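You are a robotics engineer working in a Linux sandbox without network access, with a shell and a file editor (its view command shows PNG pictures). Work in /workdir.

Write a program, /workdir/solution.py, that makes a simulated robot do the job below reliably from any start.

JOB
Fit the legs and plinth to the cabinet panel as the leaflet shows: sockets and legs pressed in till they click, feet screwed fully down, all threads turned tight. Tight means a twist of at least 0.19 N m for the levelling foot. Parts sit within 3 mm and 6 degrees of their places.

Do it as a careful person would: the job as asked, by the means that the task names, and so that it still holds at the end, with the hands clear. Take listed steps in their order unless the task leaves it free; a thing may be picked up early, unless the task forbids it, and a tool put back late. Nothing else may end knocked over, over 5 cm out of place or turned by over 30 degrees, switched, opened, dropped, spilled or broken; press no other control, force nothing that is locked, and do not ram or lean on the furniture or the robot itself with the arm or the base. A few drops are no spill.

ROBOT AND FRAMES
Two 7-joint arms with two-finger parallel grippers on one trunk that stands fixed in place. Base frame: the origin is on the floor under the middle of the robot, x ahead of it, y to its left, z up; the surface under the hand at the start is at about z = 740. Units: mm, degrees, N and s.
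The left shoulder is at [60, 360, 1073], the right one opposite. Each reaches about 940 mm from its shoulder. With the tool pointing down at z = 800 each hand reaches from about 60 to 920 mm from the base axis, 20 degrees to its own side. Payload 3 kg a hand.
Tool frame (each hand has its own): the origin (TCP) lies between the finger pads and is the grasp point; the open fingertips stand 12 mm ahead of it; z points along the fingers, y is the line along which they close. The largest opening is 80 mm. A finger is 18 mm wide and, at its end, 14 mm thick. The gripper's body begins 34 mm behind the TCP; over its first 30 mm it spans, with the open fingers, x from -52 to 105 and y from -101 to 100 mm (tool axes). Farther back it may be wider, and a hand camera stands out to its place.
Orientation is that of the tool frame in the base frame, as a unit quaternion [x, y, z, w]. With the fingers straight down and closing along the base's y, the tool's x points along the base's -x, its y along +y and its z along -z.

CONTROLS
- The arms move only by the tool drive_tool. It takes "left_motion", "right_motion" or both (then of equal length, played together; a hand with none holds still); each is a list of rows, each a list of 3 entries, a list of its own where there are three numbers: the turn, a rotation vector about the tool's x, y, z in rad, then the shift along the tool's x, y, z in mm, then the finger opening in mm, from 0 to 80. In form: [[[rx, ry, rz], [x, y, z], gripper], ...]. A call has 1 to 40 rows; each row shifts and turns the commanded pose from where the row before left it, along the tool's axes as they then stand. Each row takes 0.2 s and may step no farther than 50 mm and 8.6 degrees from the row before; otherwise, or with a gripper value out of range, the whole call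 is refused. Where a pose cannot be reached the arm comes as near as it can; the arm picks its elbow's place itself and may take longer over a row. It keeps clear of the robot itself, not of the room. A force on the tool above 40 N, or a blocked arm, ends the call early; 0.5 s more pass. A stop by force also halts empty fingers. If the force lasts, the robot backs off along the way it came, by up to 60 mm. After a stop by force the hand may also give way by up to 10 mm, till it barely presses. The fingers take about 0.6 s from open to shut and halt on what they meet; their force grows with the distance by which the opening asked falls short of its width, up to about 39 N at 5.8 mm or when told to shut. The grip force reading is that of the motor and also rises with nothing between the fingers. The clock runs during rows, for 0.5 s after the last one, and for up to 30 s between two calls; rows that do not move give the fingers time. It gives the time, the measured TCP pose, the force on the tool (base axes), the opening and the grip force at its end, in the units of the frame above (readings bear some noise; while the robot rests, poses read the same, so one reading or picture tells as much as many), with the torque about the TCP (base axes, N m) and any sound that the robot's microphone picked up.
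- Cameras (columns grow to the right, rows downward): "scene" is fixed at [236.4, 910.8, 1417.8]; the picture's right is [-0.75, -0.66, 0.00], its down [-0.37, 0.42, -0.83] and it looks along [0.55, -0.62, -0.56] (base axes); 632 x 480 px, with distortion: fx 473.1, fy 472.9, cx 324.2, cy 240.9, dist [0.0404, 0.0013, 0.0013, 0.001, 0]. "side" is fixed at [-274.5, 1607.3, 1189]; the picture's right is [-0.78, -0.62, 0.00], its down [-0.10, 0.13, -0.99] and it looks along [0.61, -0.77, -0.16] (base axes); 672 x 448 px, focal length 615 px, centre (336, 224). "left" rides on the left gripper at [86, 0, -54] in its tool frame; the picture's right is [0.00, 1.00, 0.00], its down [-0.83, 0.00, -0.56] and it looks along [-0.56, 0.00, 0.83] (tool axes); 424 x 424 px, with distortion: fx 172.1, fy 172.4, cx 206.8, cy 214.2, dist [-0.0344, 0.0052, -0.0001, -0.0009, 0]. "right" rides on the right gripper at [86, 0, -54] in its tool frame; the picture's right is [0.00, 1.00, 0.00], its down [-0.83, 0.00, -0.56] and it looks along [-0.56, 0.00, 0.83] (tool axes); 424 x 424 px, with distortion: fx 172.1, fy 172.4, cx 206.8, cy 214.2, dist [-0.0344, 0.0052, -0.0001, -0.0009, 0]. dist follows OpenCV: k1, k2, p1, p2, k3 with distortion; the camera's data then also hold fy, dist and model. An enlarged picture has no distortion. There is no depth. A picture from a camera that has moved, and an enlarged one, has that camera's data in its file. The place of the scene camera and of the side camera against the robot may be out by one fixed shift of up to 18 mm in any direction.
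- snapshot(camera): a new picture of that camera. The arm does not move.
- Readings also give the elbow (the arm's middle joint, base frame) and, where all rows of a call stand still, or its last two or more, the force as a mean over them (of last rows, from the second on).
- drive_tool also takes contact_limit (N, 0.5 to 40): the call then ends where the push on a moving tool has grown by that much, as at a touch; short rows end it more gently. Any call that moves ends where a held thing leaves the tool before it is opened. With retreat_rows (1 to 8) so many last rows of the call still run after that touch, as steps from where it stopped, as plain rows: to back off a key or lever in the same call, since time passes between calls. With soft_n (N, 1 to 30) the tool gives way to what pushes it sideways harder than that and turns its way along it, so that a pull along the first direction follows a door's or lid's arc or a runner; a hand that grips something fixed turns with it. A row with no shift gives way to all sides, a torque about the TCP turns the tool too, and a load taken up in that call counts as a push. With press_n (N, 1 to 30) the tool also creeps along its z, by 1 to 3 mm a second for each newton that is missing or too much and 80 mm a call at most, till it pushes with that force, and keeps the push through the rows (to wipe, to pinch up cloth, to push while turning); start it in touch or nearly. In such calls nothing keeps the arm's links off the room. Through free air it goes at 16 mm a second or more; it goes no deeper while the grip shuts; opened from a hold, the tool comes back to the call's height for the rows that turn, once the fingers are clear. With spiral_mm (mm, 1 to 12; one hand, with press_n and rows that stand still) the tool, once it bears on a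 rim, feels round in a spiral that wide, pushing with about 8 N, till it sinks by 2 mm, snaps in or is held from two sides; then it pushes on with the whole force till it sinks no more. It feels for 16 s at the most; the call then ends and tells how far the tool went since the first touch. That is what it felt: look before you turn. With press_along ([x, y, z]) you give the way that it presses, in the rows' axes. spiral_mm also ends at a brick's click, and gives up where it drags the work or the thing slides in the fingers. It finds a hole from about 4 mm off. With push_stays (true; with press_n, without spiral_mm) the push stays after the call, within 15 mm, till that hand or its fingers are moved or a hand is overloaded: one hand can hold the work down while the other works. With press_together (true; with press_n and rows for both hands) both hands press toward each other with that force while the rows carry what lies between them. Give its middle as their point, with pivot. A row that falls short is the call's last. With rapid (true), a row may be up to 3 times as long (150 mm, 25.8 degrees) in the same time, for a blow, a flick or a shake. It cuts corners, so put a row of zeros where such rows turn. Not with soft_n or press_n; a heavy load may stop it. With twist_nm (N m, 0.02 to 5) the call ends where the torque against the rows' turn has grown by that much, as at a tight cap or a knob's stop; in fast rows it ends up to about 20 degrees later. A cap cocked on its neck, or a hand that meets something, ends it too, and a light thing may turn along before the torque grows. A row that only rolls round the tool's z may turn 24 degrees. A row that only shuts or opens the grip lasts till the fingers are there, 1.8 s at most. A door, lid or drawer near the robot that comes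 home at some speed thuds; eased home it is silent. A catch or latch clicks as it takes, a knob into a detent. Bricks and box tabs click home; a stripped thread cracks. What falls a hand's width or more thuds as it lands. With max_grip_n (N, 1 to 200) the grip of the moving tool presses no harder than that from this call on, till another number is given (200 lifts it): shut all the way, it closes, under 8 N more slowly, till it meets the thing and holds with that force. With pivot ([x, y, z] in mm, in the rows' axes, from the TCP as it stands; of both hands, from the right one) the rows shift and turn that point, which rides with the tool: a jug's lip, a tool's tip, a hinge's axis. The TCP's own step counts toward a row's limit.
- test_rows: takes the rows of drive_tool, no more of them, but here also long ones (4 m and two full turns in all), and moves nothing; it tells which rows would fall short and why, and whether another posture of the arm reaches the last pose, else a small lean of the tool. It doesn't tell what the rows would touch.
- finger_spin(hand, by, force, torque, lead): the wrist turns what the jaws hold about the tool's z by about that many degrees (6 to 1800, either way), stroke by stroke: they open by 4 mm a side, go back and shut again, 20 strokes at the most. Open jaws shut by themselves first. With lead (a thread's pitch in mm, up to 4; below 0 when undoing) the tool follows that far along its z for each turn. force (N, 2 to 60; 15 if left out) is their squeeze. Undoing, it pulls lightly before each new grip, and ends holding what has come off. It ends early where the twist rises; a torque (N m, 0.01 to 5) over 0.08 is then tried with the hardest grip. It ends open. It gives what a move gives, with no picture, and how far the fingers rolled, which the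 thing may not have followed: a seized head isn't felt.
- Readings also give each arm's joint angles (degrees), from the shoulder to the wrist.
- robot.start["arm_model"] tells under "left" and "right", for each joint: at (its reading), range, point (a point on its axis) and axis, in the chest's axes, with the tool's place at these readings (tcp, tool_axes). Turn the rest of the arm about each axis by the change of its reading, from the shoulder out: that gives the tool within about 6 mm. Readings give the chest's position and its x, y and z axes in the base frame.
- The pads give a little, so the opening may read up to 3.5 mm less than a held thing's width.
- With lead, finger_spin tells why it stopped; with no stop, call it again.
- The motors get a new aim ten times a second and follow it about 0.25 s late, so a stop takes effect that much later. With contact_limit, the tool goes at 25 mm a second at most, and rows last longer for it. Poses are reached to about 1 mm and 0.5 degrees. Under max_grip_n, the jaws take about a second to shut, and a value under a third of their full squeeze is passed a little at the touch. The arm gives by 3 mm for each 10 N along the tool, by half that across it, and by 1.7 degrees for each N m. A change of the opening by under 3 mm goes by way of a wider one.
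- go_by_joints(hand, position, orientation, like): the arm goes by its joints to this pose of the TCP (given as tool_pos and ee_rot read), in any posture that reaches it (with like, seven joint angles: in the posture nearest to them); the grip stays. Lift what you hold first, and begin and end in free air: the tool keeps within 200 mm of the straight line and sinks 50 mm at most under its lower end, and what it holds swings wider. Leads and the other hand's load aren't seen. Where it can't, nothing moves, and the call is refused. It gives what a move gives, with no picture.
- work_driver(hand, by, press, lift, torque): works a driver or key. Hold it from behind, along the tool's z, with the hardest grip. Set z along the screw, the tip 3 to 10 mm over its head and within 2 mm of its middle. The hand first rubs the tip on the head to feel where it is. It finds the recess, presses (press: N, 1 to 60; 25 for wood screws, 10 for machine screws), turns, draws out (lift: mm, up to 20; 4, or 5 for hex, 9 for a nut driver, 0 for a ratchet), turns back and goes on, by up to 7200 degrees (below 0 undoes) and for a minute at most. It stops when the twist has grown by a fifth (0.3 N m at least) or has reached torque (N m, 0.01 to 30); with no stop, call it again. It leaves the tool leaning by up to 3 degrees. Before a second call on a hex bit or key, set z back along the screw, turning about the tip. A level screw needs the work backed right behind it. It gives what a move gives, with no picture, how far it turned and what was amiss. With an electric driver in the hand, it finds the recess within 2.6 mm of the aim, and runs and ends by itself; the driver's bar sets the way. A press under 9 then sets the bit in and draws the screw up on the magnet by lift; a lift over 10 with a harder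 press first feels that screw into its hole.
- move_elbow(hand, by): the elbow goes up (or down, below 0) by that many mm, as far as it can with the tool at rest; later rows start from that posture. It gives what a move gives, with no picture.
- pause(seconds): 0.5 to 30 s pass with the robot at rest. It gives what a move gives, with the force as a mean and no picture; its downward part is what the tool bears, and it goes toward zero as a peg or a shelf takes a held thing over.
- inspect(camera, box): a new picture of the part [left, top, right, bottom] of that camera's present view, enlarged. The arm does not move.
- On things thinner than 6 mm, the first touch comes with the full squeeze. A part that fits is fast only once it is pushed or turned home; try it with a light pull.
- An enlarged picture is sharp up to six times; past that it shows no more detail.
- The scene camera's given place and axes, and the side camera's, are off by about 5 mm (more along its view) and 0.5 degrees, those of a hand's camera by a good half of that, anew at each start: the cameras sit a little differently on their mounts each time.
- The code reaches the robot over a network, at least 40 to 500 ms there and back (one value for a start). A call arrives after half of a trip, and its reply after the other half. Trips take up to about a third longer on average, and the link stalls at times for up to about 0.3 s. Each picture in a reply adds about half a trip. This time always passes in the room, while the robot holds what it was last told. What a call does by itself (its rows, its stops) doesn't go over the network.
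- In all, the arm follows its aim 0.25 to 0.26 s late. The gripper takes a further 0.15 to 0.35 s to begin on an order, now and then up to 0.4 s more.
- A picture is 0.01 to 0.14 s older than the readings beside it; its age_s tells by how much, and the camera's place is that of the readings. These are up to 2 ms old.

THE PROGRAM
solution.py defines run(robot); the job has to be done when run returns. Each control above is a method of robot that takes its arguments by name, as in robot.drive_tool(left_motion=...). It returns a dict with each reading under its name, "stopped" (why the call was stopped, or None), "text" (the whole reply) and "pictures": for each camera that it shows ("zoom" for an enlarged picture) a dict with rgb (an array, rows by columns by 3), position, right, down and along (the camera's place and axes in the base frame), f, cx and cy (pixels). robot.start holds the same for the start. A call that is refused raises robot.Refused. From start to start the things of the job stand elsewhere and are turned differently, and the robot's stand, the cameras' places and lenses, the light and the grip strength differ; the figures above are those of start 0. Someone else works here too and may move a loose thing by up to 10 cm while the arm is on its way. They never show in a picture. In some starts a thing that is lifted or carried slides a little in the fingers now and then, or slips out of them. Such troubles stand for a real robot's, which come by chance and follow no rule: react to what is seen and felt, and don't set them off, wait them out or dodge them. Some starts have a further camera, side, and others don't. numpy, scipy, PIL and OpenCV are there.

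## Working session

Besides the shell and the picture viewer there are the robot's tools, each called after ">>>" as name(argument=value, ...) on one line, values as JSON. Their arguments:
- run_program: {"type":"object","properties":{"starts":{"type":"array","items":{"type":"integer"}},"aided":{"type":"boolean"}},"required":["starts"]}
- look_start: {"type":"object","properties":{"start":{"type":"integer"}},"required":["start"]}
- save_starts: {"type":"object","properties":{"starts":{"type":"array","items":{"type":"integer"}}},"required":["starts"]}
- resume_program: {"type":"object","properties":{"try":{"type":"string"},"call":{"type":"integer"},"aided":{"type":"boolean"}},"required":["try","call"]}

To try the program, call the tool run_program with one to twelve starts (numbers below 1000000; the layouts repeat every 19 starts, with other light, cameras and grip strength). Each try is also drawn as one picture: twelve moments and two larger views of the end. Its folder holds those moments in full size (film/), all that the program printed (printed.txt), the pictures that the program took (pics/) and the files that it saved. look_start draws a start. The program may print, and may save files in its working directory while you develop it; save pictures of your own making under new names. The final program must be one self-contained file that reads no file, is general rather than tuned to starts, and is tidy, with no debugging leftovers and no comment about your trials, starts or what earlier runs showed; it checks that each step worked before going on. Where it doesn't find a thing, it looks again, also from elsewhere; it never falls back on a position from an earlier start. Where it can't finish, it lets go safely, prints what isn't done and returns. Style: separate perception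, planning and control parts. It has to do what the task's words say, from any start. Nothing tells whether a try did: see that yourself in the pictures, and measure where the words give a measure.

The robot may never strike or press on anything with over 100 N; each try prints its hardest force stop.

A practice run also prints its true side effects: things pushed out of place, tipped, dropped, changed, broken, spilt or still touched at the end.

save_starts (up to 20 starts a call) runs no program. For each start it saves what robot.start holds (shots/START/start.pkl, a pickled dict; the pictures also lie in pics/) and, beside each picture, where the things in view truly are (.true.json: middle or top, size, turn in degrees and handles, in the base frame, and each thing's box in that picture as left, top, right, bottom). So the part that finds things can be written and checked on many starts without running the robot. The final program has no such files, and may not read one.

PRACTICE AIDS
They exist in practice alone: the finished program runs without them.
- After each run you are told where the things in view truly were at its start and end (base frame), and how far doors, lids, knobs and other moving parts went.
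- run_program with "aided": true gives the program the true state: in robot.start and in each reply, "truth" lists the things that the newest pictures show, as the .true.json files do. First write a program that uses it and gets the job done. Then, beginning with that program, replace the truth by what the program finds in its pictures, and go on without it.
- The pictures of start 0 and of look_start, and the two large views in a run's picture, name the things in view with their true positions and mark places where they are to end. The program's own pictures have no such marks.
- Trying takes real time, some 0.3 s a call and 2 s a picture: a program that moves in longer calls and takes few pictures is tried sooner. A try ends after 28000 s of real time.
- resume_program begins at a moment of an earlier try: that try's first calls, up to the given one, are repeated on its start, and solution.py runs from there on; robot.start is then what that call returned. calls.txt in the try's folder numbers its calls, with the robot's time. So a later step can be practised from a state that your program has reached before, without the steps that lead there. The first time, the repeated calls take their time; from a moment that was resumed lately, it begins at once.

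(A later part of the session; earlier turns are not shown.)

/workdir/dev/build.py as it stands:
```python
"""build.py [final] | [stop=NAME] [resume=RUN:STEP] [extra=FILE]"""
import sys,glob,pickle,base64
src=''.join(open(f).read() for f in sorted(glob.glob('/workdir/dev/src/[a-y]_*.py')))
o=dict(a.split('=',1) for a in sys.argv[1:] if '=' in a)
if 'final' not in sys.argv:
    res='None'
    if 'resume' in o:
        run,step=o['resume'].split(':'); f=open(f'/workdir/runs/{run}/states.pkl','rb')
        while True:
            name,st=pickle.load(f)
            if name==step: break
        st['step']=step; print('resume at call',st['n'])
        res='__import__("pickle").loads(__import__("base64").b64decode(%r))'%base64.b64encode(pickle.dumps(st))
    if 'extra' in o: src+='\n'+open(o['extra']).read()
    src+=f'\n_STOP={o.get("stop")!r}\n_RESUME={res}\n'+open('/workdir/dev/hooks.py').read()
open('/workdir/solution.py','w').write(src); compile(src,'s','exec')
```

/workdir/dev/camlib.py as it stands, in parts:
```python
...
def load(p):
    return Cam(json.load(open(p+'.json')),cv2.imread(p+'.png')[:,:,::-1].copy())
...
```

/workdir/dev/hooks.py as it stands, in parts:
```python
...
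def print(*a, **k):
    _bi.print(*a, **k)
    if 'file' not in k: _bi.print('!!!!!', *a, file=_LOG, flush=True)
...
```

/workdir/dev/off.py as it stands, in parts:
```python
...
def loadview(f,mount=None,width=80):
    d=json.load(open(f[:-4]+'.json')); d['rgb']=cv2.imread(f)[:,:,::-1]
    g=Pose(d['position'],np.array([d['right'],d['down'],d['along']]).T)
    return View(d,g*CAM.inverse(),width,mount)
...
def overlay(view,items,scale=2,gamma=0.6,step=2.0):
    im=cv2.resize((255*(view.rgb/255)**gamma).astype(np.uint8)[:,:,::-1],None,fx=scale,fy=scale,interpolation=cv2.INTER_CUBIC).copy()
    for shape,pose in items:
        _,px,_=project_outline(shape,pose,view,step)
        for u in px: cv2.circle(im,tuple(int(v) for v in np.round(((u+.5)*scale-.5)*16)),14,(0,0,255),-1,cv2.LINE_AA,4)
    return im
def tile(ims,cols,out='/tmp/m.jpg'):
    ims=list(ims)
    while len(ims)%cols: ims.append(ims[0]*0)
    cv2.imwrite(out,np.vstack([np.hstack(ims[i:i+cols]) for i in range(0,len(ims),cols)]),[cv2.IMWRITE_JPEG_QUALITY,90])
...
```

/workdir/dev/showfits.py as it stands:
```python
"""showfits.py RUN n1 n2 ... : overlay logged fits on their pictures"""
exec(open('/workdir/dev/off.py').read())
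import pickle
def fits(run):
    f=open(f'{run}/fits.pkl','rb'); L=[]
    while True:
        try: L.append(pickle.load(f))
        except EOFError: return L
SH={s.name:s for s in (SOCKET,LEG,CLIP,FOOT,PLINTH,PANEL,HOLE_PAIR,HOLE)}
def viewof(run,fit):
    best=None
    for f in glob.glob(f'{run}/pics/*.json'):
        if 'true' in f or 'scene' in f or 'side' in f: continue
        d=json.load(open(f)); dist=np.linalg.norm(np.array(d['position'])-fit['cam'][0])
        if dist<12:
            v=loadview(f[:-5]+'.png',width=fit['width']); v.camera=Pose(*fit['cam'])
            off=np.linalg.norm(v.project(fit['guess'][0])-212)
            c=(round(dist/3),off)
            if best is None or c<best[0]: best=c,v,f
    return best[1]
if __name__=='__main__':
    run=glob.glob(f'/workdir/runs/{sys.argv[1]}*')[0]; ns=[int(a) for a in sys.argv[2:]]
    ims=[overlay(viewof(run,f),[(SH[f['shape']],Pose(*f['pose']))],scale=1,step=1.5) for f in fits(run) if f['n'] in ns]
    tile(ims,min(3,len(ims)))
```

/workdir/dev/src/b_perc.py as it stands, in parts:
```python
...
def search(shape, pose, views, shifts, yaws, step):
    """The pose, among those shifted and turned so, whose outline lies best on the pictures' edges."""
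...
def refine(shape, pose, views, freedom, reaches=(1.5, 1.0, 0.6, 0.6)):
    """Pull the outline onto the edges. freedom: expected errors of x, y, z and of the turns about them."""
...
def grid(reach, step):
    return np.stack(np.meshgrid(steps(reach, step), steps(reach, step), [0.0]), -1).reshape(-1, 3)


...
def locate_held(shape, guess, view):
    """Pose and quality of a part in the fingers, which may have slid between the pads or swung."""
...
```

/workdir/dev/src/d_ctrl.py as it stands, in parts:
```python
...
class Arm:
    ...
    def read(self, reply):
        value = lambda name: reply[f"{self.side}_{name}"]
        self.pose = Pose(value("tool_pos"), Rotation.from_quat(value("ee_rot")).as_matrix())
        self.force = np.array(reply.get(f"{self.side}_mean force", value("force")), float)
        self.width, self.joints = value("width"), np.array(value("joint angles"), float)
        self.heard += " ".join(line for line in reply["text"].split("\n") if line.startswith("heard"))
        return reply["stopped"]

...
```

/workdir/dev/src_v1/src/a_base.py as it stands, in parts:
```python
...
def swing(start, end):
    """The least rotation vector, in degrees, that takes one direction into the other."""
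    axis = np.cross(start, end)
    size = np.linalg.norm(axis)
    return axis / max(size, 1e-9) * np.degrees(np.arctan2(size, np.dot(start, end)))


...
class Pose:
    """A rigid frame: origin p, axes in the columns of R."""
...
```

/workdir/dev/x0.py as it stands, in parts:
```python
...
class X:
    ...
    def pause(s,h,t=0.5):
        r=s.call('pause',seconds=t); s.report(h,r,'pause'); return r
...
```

>>> resume_program(try="034_start1002", call=349, aided=true)

```text
start 1002: the program crashed; ended at 845 s after 1 calls; force stops 0; side effects: none; picture: runs/035_start1002/film.png
truly, at the start (base frame, mm): cabinet bottom panel middle [797.0, 216.0, 749.0], turned -93.0 degrees; plinth clip middle [595.0, -13.0, 749.0], turned -115.0 degrees; plinth clip middle [644.0, -128.0, 749.0], turned -87.0 degrees; cabinet plinth middle [732.0, -207.0, 816.0], turned -90.0 degrees; leg socket middle [611.0, 430.0, 767.0], turned -90.0 degrees; leg tube middle [613.0, 530.0, 806.0], turned -90.0 degrees; levelling foot middle [700.0, -38.0, 762.0], turned -105.0 degrees; leg socket middle [695.0, 430.0, 767.0], turned -90.0 degrees; leg tube middle [689.0, 530.0, 806.0], turned -90.0 degrees; levelling foot middle [716.0, -115.0, 762.0], turned -91.0 degrees; leg socket middle [779.0, 430.0, 767.0], turned -90.0 degrees; leg tube middle [765.0, 530.0, 806.0], turned -90.0 degrees; levelling foot middle [816.0, -35.0, 762.0], turned -102.0 degrees; leg socket middle [863.0, 430.0, 767.0], turned -90.0 degrees; leg tube middle [841.0, 530.0, 806.0], turned -90.0 degrees; levelling foot middle [810.0, -124.0, 762.0], turned -96.0 degrees
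truly, at the end (base frame, mm): cabinet bottom panel middle [690.0, 193.0, 749.0], turned 180.0 degrees; plinth clip middle [595.0, -13.0, 749.0], turned -115.0 degrees; plinth clip middle [644.0, -128.0, 749.0], turned -87.0 degrees; cabinet plinth middle [730.0, -421.0, 749.0], turned 89.0 degrees; leg socket middle [585.0, 273.0, 768.0], turned 0.0 degrees; leg tube middle [1023.0, 220.0, 756.0], turned -137.0 degrees; levelling foot middle [700.0, -38.0, 762.0], turned -105.0 degrees; leg socket middle [795.0, 273.0, 768.0], turned 180.0 degrees; leg tube middle [689.0, 530.0, 806.0], turned -90.0 degrees; levelling foot middle [716.0, -115.0, 762.0], turned -91.0 degrees; leg socket middle [774.0, 130.0, 778.0], turned -177.0 degrees; leg tube middle [765.0, 530.0, 806.0], turned -90.0 degrees; levelling foot middle [816.0, -35.0, 762.0], turned -102.0 degrees; leg socket middle [591.0, 130.0, 779.0], turned 178.0 degrees; leg tube middle [841.0, 530.0, 806.0], turned -90.0 degrees; levelling foot middle [810.0, -124.0, 762.0], turned -96.0 degrees
Traceback (most recent call last):
  File "solution.py", line 3, in run
    print(r["right_tool_pos"], r["left_tool_pos"], [(t["name"], t["centre"], t["tilt"]) for t in r.get("truth", []) if "plinth" in t["name"]])
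          ~^^^^^^^^^^^^^^^^^^
KeyError: 'right_tool_pos'
```

```bash
cd /workdir; cat > solution.py <<'EOF'
def run(robot):
    def show(r):
        print([r.get("right_" + k) for k in ("tool_pos", "ee_rot", "force", "moment", "width")], [l for l in r["text"].split("\n") if l.startswith("heard")])
        r = robot.snapshot(camera="right")
        print([(t["centre"], t["tilt"]) for t in r.get("truth", []) if "cabinet plinth" in t["name"]])
    show(robot.start)
    show(robot.drive_tool(right_motion=[[[0, 0, 0], [0, 0, 0], 50]] * 2))
    show(robot.drive_tool(right_motion=[[[0, 0, 0], [0, 0, -14], 50]] * 4 + [[[0, 0, 0], [0, 0, 0], 50]]))
    show(robot.pause(seconds=1))
EOF
```

```text
(no output)
```

>>> resume_program(try="034_start1002", call=344, aided=true)

```text
start 1002: the program ran to its end; ended at 837 s after 7 calls; force stops 0; side effects: none; picture: runs/036_start1002/film.png
truly, at the start (base frame, mm): cabinet bottom panel middle [797.0, 216.0, 749.0], turned -93.0 degrees; plinth clip middle [595.0, -13.0, 749.0], turned -115.0 degrees; plinth clip middle [644.0, -128.0, 749.0], turned -87.0 degrees; cabinet plinth middle [732.0, -207.0, 816.0], turned -90.0 degrees; leg socket middle [611.0, 430.0, 767.0], turned -90.0 degrees; leg tube middle [613.0, 530.0, 806.0], turned -90.0 degrees; levelling foot middle [700.0, -38.0, 762.0], turned -105.0 degrees; leg socket middle [695.0, 430.0, 767.0], turned -90.0 degrees; leg tube middle [689.0, 530.0, 806.0], turned -90.0 degrees; levelling foot middle [716.0, -115.0, 762.0], turned -91.0 degrees; leg socket middle [779.0, 430.0, 767.0], turned -90.0 degrees; leg tube middle [765.0, 530.0, 806.0], turned -90.0 degrees; levelling foot middle [816.0, -35.0, 762.0], turned -102.0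 degrees; leg socket middle [863.0, 430.0, 767.0], turned -90.0 degrees; leg tube middle [841.0, 530.0, 806.0], turned -90.0 degrees; levelling foot middle [810.0, -124.0, 762.0], turned -96.0 degrees
truly, at the end (base frame, mm): cabinet bottom panel middle [690.0, 193.0, 749.0], turned 180.0 degrees; plinth clip middle [595.0, -13.0, 749.0], turned -115.0 degrees; plinth clip middle [644.0, -128.0, 749.0], turned -87.0 degrees; cabinet plinth middle [731.0, -422.0, 749.0], turned 89.0 degrees; leg socket middle [585.0, 273.0, 768.0], turned 0.0 degrees; leg tube middle [1023.0, 220.0, 756.0], turned -137.0 degrees; levelling foot middle [700.0, -38.0, 762.0], turned -105.0 degrees; leg socket middle [795.0, 273.0, 768.0], turned 180.0 degrees; leg tube middle [689.0, 530.0, 806.0], turned -90.0 degrees; levelling foot middle [716.0, -115.0, 762.0], turned -91.0 degrees; leg socket middle [774.0, 130.0, 778.0], turned -177.0 degrees; leg tube middle [765.0, 530.0, 806.0], turned -90.0 degrees; levelling foot middle [816.0, -35.0, 762.0], turned -102.0 degrees; leg socket middle [591.0, 130.0, 779.0], turned 178.0 degrees; leg tube middle [841.0, 530.0, 806.0], turned -90.0 degrees; levelling foot middle [810.0, -124.0, 762.0], turned -96.0 degrees
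[[728.3, -358.9, 871.4], [0.0, 0.997, 0.069, 0.024], [0.4, 0.1, -2.0], [0.0, 0.37, 0.02], 11.8] []
[([735.0, -348.0, 818.0], 9)]
[[728.5, -359.2, 871.9], [0.0, 0.997, 0.069, 0.025], [-0.6, -0.6, 0.0], [0.0, -0.01, 0.02], 50.0] []
[([732.0, -358.0, 810.0], 15)]
[[727.0, -366.2, 926.8], [0.0, 0.997, 0.069, 0.025], [0.2, 0.7, 0.0], [0.04, 0.01, 0.01], 49.8] []
[([731.0, -422.0, 749.0], 90)]
[[727.0, -366.1, 926.7], [0.0, 0.997, 0.069, 0.025], [-0.3, -0.5, -0.1], [-0.02, -0.01, -0.01], 49.8] []
[([731.0, -422.0, 749.0], 90)]
```

```bash
cd /workdir; cat > /tmp/t3.py <<'EOF'
__name__='x'
exec(open('/workdir/dev/showfits.py').read())
v=loadview('/workdir/runs/034_start1002/pics/382_zoom.png',None,11.8)
guess=v.tool*Pose((0,0,-16),FINGERS_DOWN)
print(guess.p,guess.yaw,guess.tilt)
held,hs=search(PLINTH,guess,[v],grid(2,.5),(0,),.7); f=refine(PLINTH,held,[v],(1.5,1.5,.6,1,1,2)); print('held',hs,f[0].p-guess.p,f[0].tilt,f[1])
p,q=locate_held(PLINTH,guess,v); print(p.p-guess.p,Rotation.from_matrix(p.R@guess.R.T).as_rotvec(degrees=True),q)
tile([overlay(v,[(PLINTH,f[0])],1),overlay(v,[(PLINTH,p)],1)],2)
for run in sorted(glob.glob('/workdir/runs/02[5-9]_*')+glob.glob('/workdir/runs/03*')):
    if not os.path.exists(run+'/fits.pkl'): continue
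    for f in fits(run):
        g,p=Pose(*f['guess']),Pose(*f['pose'])
        s=swing(g.R[:,2],p.R[:,2])
        if np.linalg.norm(s)>3.5 and f['shape'] in ('leg','socket','foot','clip','plinth'):
            t=Pose(*f['screens'][0][1:]); print(run[-13:],f['n'],f['shape'],'swing in tool',(t.R.T@s).round(1),'shift',(t.R.T@(p.p-g.p)).round(1),round(f['q'],2),f['width'])
EOF
python /tmp/t3.py
```

```text
[ 729.99 -211.76  905.25] -0.20106231261241053 0.8828100848364538
held 0.2904928442150427 [ 1.63 -0.59 -0.82] 1.6670644679676632 0.3817720248743392
[ 1.   -0.57 -3.98] [-0.01 -0.45 -0.25] 0.5427189702199099
/026_start107 336 leg swing in tool [ -5.6 -18.9  -0. ] shift [ 0.3 -0.1 22.7] 0.65 20.5
/026_start122 218 leg swing in tool [-14.3   5.    0. ] shift [ 1.1 -0.9 19.5] 0.63 20.1
/026_start122 263 leg swing in tool [ 1.4  6.6 -1.8] shift [-1.1  0.6  1.8] 0.67 20.5
```

View /tmp/m.jpg

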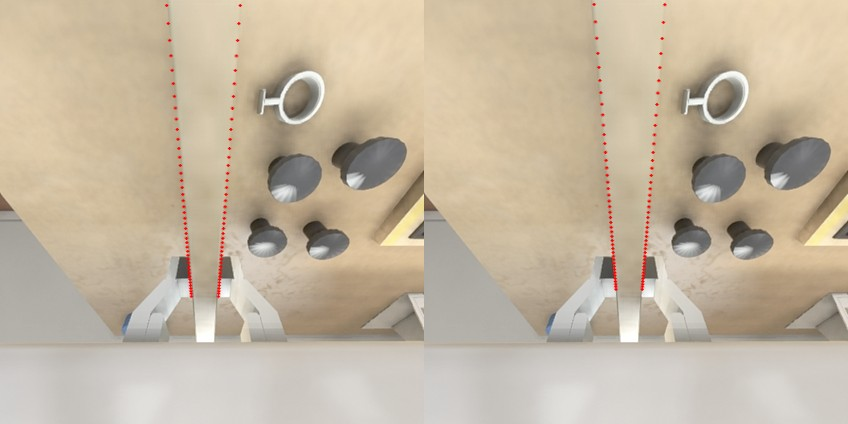

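```bash
cd /workdir; python - <<'EOF'
import glob,json,os,numpy as np,cv2
R='runs/034_start1009'
L=[]
for f in sorted(glob.glob(R+'/pics/*_zoom.json'),key=lambda f:int(os.path.basename(f).split('_')[0])):
    d=json.load(open(f)); n=int(os.path.basename(f).split('_')[0])
    if n>300: print(n,np.round(d['position']),np.round(d['along'],2))
EOF
```

```text
330 [528. 530. 972.] [ 0.56  0.   -0.83]
336 [526. 528. 926.] [ 0.56  0.01 -0.83]
339 [ 705.  122. 1022.] [ 0.56  0.02 -0.83]
340 [ 705.  122. 1022.] [ 0.56  0.02 -0.83]
353 [602. 529. 974.] [ 0.56  0.   -0.83]
359 [602. 529. 927.] [ 0.56  0.   -0.83]
362 [ 718.  270. 1025.] [ 0.56 -0.02 -0.83]
363 [ 718.  270. 1025.] [ 0.56 -0.02 -0.83]
375 [678. 527. 971.] [ 0.56  0.   -0.83]
381 [678. 530. 928.] [ 0.56  0.   -0.83]
405 [686. 604. 979.] [ 0.21 -0.8  -0.55]
407 [538. 398. 981.] [ 0.83  0.07 -0.56]
409 [719. 218. 980.] [ 0.08  0.83 -0.55]
411 [752. 530. 969.] [ 0.56  0.   -0.83]
418 [754. 531. 927.] [ 0.56  0.   -0.83]
420 [ 496.  136. 1024.] [ 0.56 -0.02 -0.83]
421 [ 496.  136. 1024.] [ 0.56 -0.02 -0.83]
435 [ 647. -211.  988.] [ 0.56  0.   -0.83]
441 [ 646. -209.  943.] [ 0.56 -0.   -0.83]
```

```bash
cd /workdir; python - <<'EOF'
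import cv2,numpy as np
R='/workdir/runs/034_start1009/pics/'
a=[cv2.resize(cv2.imread(R+n+'_zoom.png'),(424,424)) for n in ('405','407','409')]
cv2.imwrite('/tmp/m.jpg',np.hstack(a))
EOF
cat dev/plansim.py | head -40; cat dev/x_slip.py
```

```text
exec(open('/workdir/dev/t9.py').read())
def whole(s):
    b=s.bench; d=plan_drag(L,b,range(4)); res=[Thing(PANEL,p) for p in d.path[::4]+d.path[-1:]]
    for t in d.blockers: s.clear_away(t,res)
    b.panel=d.path[-1]
    if hasattr(s,'free_the_parts'): s.free_the_parts()
    s.log.append('|')
    for sh,sts in ((SOCKET,range(4)),(LEG,range(4)),(CLIP,(2,3)),(FOOT,(2,0,3,1))):
        for k in sts:
            s.fetch(sh); t=tool_for(L,b.seat(sh,k),s.left.load)
            if t is None: raise Failure('noplace %s'%sh.name)
            s.left.load=None; b.mark_fitted(sh,k)
    s.pick_plinth(); t=tool_for(R,b.seat(PLINTH,0),s.right.load); s.log.append('P'+desc(t))
def one(k):
    j=Sim(bench_of(k)); t0=time.time()
    try: whole(j)
    except Failure as e: j.log.append('FAIL '+str(e))
    print(k,*j.log,round(time.time()-t0),flush=True)
if __name__=='__main__':
    from multiprocessing import Pool
    with Pool(2) as p: p.map(one,[int(a) for a in sys.argv[1:]] or range(19),1)


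# fault injection: let go of loads part way through a carry
_DROPS = dict(socket=0.10, leg=0.10, clip=0.55, foot=0.22, plinth=0.0)
_MOST = dict(socket=1, leg=1, clip=3, foot=2, plinth=0)
_carry0 = Job.carry
_RNG = []
def _carry(self, arm, goal):
    if not _RNG: _RNG.append(np.random.default_rng(int(self.left.lens.rgb.sum())))
    rng, name = _RNG[0], arm.load.shape.name
    if _MOST[name] > 0 and rng.random() < _DROPS[name]:
        _MOST[name] -= 1
        route = self.route(arm, goal); k = int(np.clip(rng.uniform(0.15, 1.15) * len(route), 1, len(route)))
        arm.move(*route[:k], step=32, rest=0, contact_limit=4)
        _log('   DROP', name, (arm.pose * arm.load.pose).p, k, len(route))
        w = arm.width; arm.load = None; arm.grip(min(80, w + 8)); arm.aim = arm.pose
        raise Slipped(f"the {name} was let go")
    return _carry0(self, arm, goal)
Job.carry = _carry
```

View /tmp/m.jpg

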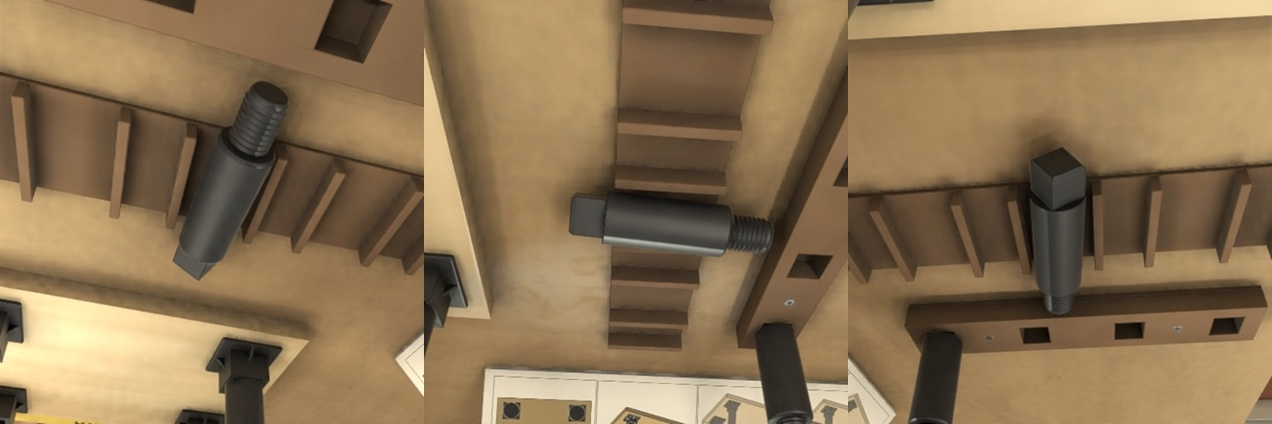

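```bash
cd /workdir; ls; ls dev; wc -l dev/src/*; python dev/build.py final; wc -l solution.py; cmp solution.py dev/final_v2.py && echo same
```

```text
dev
pics
runs
shots
solution.py
start0
build.py
camlib.py
ctx.sh
dims.py
e1.py
ed.py
final_v1.py
final_v2.py
held_set.py
hooks.py
judge.py
mont.py
off.py
plansim.py
samp.py
showfits.py
src
src_v1
stray_set.py
sum.sh
t9.py
t_free.py
x0.py
x1.py
x_drop.py
x_skew.py
x_slip.py
   278 dev/src/a_base.py
   528 dev/src/b_perc.py
   557 dev/src/c_plan.py
   143 dev/src/d_ctrl.py
   703 dev/src/e_job.py
  2209 total
2209 solution.py
same
```

```bash
cd /workdir; cat dev/src/a_base.py
```

```text
"""Fit sockets, legs, clips, levelling feet and the plinth to the cabinet panel.

Lengths are in mm, angles in degrees, forces in N; places are in the robot's base frame.
"""
import functools
import itertools
from dataclasses import dataclass

import cv2
import numpy as np
from scipy import optimize, special
from scipy.spatial.transform import Rotation

UP = np.array([0.0, 0.0, 1.0])


class Failure(Exception):
    """A step that could not be done."""


# ======================================================================================
# Geometry
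# ======================================================================================

def wrap(angle, period=360.0):
    return (angle + period / 2) % period - period / 2


def heading(yaw):
    return np.array([np.cos(np.radians(yaw)), np.sin(np.radians(yaw)), 0.0])


def bearing(vector):
    return float(np.degrees(np.arctan2(vector[1], vector[0])))


def turn(vector):
    """Rotation matrix of a rotation vector given in degrees."""
    return Rotation.from_rotvec(np.asarray(vector, float), degrees=True).as_matrix()


def swing(start, end):
    """The least rotation vector, in degrees, that takes one direction into the other."""
    axis = np.cross(start, end)
    size = np.linalg.norm(axis)
    return axis / max(size, 1e-9) * np.degrees(np.arctan2(size, np.dot(start, end)))


def apart(a, b):
    """Horizontal distance of two points."""
    return float(np.hypot(a[0] - b[0], a[1] - b[1]))


class Pose:
    """A rigid frame: origin p, axes in the columns of R."""

    def __init__(self, p=(0, 0, 0), R=None):
        self.p = np.array(p, float)
        self.R = np.eye(3) if R is None else np.array(R, float)

    @staticmethod
    def level(p, yaw=0.0):
        return Pose(p, turn(UP * yaw))

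    def __mul__(self, other):
        return Pose(self(other.p), self.R @ other.R)

    def __call__(self, points):
        return np.asarray(points, float) @ self.R.T + self.p

    def inverse(self):
        return Pose(-self.R.T @ self.p, self.R.T)

    def shifted(self, shift):
        return Pose(self.p + shift, self.R)

    def raised(self, height):
        return self.shifted(UP * height)

    def turned(self, vector):
        return Pose(self.p, turn(vector) @ self.R)

    def angle_to(self, other):
        return float(np.degrees(Rotation.from_matrix(self.R.T @ other.R).magnitude()))

    @property
    def yaw(self):
        return bearing(self.R[:, 0])

    @property
    def tilt(self):
        return float(np.degrees(np.arccos(np.clip(self.R[2, 2], -1, 1))))


class Box:
    def __init__(self, low, high):
        self.low, self.high = np.array(low, float), np.array(high, float)

    def shifted(self, shift):
        return Box(self.low + shift, self.high + shift)

    def distance(self, points):
        gap = np.maximum(self.low - points, points - self.high)
        return np.linalg.norm(np.maximum(gap, 0), axis=-1) + np.minimum(gap.max(-1), 0)

    def hides(self, points, eye):
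        way = eye - points
        way = np.where(abs(way) < 1e-9, 1e-9, way)
        a, b = (self.low + 0.1 - points) / way, (self.high - 0.1 - points) / way
        return np.maximum(np.minimum(a, b).max(1), 0) < np.minimum(np.maximum(a, b).min(1), 1)

    def edges(self, eye):
        corners = list(itertools.product(*zip(self.low, self.high)))
        return [np.array([a, b]) for a, b in itertools.combinations(corners, 2)
                if np.count_nonzero(np.subtract(a, b)) == 1]

    def surface(self, step):
        axes = [np.linspace(a, b, int(np.ceil((b - a) / step)) + 1) for a, b in zip(self.low, self.high)]
        points = np.stack(np.meshgrid(*axes), -1).reshape(-1, 3)
        return points[self.distance(points) > -1e-6]


class Cylinder:
    def __init__(self, radius, bottom, top, xy=(0, 0)):
        self.radius, self.bottom, self.top = radius, bottom, top
        self.centre = np.array([*xy, 0], float)

    def shifted(self, shift):
        return Cylinder(self.radius, self.bottom + shift[2], self.top + shift[2], (self.centre + shift)[:2])

    def distance(self, points):
        q = points - self.centre
        gap = np.stack([np.hypot(q[..., 0], q[..., 1]) - self.radius,
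                        np.maximum(self.bottom - q[..., 2], q[..., 2] - self.top)], -1)
        return np.linalg.norm(np.maximum(gap, 0), axis=-1) + np.minimum(gap.max(-1), 0)

    def hides(self, points, eye):
        q, way = points - self.centre, eye - points
        a = (way[:, :2] ** 2).sum(1) + 1e-9
        b = (q[:, :2] * way[:, :2]).sum(1)
        root = b * b - a * ((q[:, :2] ** 2).sum(1) - (self.radius - 0.2) ** 2)
        half = np.sqrt(np.maximum(root, 0))
        rise = np.where(abs(way[:, 2]) < 1e-9, 1e-9, way[:, 2])
        low, high = (self.bottom + 0.1 - q[:, 2]) / rise, (self.top - 0.1 - q[:, 2]) / rise
        enter = np.maximum(np.maximum((-b - half) / a, np.minimum(low, high)), 0)
        leave = np.minimum(np.minimum((-b + half) / a, np.maximum(low, high)), 1)
        return (root > 0) & (enter < leave)

    def edges(self, eye):
        lines = [circle(self.radius, z) + self.centre for z in (self.bottom, self.top)]
        way = eye - self.centre
        if np.hypot(way[0], way[1]) > self.radius * 1.3:
            spread = np.degrees(np.arccos(self.radius / np.hypot(way[0], way[1])))
            for side in (-1, 1):
                flank = self.centre + self.radius * heading(bearing(way) + side * spread)
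                lines.append(np.array([flank + UP * self.bottom, flank + UP * self.top]))
        return lines

    def surface(self, step):
        heights = np.linspace(self.bottom, self.top, int(np.ceil((self.top - self.bottom) / step)) + 1)
        count = int(np.ceil(2 * np.pi * self.radius / step)) + 3
        return np.vstack([circle(self.radius, z, count) for z in heights]) + self.centre


def circle(radius, z, count=48):
    angles = np.linspace(0, 2 * np.pi, count + 1)
    return np.stack([radius * np.cos(angles), radius * np.sin(angles), np.full(count + 1, float(z))], 1)


def rectangle(x, y, z):
    return np.array([[-x, -y, z], [x, -y, z], [x, y, z], [-x, y, z], [-x, -y, z]], float)


def block(x, y, bottom, top):
    return Box((-x, -y, bottom), (x, y, top))


class Shape:
    """A part as solids and further edge lines, with the origin in the middle of its top.

    Pegs are out of sight while the part is in a rack, in the hand or in its place; whole includes them.
    """

    def __init__(self, name, solids, lines=(), period=0.0, pegs=()):
        self.name, self.solids, self.lines, self.period = name, solids, list(lines), period
        self.whole = Shape(name, solids + pegs, lines, period) if pegs else self
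        self.points = np.vstack([solid.surface(15) for solid in solids] + self.lines)
        self.radius = float(np.hypot(self.points[:, 0], self.points[:, 1]).max())

    def distance(self, points):
        return np.min([solid.distance(points) for solid in self.solids], 0)

    def hides(self, points, eye):
        hidden = np.zeros(len(points), bool)
        for solid in self.solids:
            hidden |= solid.hides(points, eye)
        return hidden

    def surface(self, step):
        return np.vstack([solid.surface(step) for solid in self.solids])

    def outline(self, eye, step):
        """Points and directions along the edges that can be seen from eye."""
        points, tangents = [], []
        for line in self.lines + [edge for solid in self.solids for edge in solid.edges(eye)]:
            pieces = np.diff(line, axis=0)
            lengths = np.linalg.norm(pieces, axis=1)
            ends = np.cumsum(lengths)
            count = max(1, int(ends[-1] / step))
            along = (np.arange(count) + 0.5) * ends[-1] / count
            piece = np.searchsorted(ends, along)
            direction = pieces[piece] / lengths[piece, None]
            points.append(line[piece + 1] - direction * (ends[piece] - along)[:, None])
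            tangents.append(direction)
        points, tangents = np.vstack(points), np.vstack(tangents)
        seen = ~self.hides(points, eye)
        return points[seen], tangents[seen]


# ======================================================================================
# The kit
# ======================================================================================

TABLE = 740.0
PANEL_THICKNESS = 18.0
PEG_SPACING = 16.0
STATIONS = np.array([[-105.0, -80, 0], [105, -80, 0], [-105, 62, 0], [105, 62, 0]])
HOLES = np.array([station + [side * PEG_SPACING, 0, 0] for station in STATIONS for side in (-1, 1)])

PANEL = Shape("panel", [block(150, 120, -PANEL_THICKNESS, 0)], period=360)
HOLE = Shape("hole", [], [circle(5.05, 0)])
HOLE_PAIR = Shape("hole pair", [], [circle(5.25, 0) + [side * PEG_SPACING, 0, 0] for side in (-1, 1)], period=180)
SOCKET = Shape("socket", [block(17, 17, -25, 0), block(26.5, 26.5, -29.5, -25.2)], [rectangle(12.8, 12.8, 0)],
               period=90, pegs=[Cylinder(4.8, -41, -29.5, (side * PEG_SPACING, 0)) for side in (-1, 1)])
LEG_PEG = Shape("peg", [block(11, 11, -123, -103)])
LEG = Shape("leg", [Cylinder(10.8, -30, -3), Cylinder(16, -103, -30.5)], [circle(8.3, 0)], pegs=LEG_PEG.solids)
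CLIP = Shape("clip", [Cylinder(20.3, -18, 0), Box((20, -1.8, -18), (34.6, 1.8, 0)),
                      Box((34.6, -9.5, -18), (36.5, 9.5, 0))], [circle(17.2, 0)], period=360)
CLIP_RING = Shape("ring", CLIP.solids[:1], CLIP.lines)
FOOT = Shape("foot", [Cylinder(26.3, -10.5, 0), Cylinder(15.5, -44, -10.5)])
BRACKETS = [Box((x - 12.2, 6, -114), (x + 12.2, 12, -89)) for x in (-105, 105)]
PLINTH = Shape("plinth", [block(150, 6, -140, 0)] + BRACKETS, period=360)
PLINTH_OFFSET = 105.0
CLIP_REACH = 36.5
KIT = {SOCKET: 4, LEG: 4, CLIP: 2, FOOT: 4, PLINTH: 1}


@dataclass(frozen=True)
class Spec:
    """How a part is handled.

    Heights (lying: as it is laid out; seated: over the panel) are those of its top. The grasp that fits it is
    depth below the top, where it is width wide; pinches are other (depth, width) by which it can be moved.
    rests: (tilt at which it lies on the table, least and greatest tilt from which it comes to lie so).
    """
    length: float
    lying: float
    seated: float
    depth: float
    width: float
    opening: float
    hover: float
    pinches: tuple = ()
    rests: tuple = ((0, 0, 1),)


SPECS = {
    SOCKET: Spec(length=41, lying=48, seated=30.2, depth=4, width=33, opening=56, hover=70,
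                 pinches=((7, 33), (27.3, 53)), rests=((0, 0, 4), (25, 4, 40), (112, 88, 125), (180, 170, 180))),
    LEG: Spec(length=123, lying=128, seated=133, depth=14, width=21, opening=44, hover=75,
              pinches=((45, 32), (66, 32), (90, 32)), rests=((0, 0, 1), (90, 85, 95))),
    CLIP: Spec(length=18, lying=18, seated=48, depth=0, width=40.5, opening=60, hover=50,
               pinches=((9, 40.5),), rests=((0, 0, 30), (90, 88, 92))),
    FOOT: Spec(length=44, lying=44, seated=149.5, depth=6, width=53, opening=74, hover=50,
               pinches=((6, 53), (30, 31)), rests=((0, 0, 10), (72, 55, 100), (180, 170, 180))),
    PLINTH: Spec(length=140, lying=146, seated=140, depth=16, width=11.5, opening=50, hover=30),
}
```

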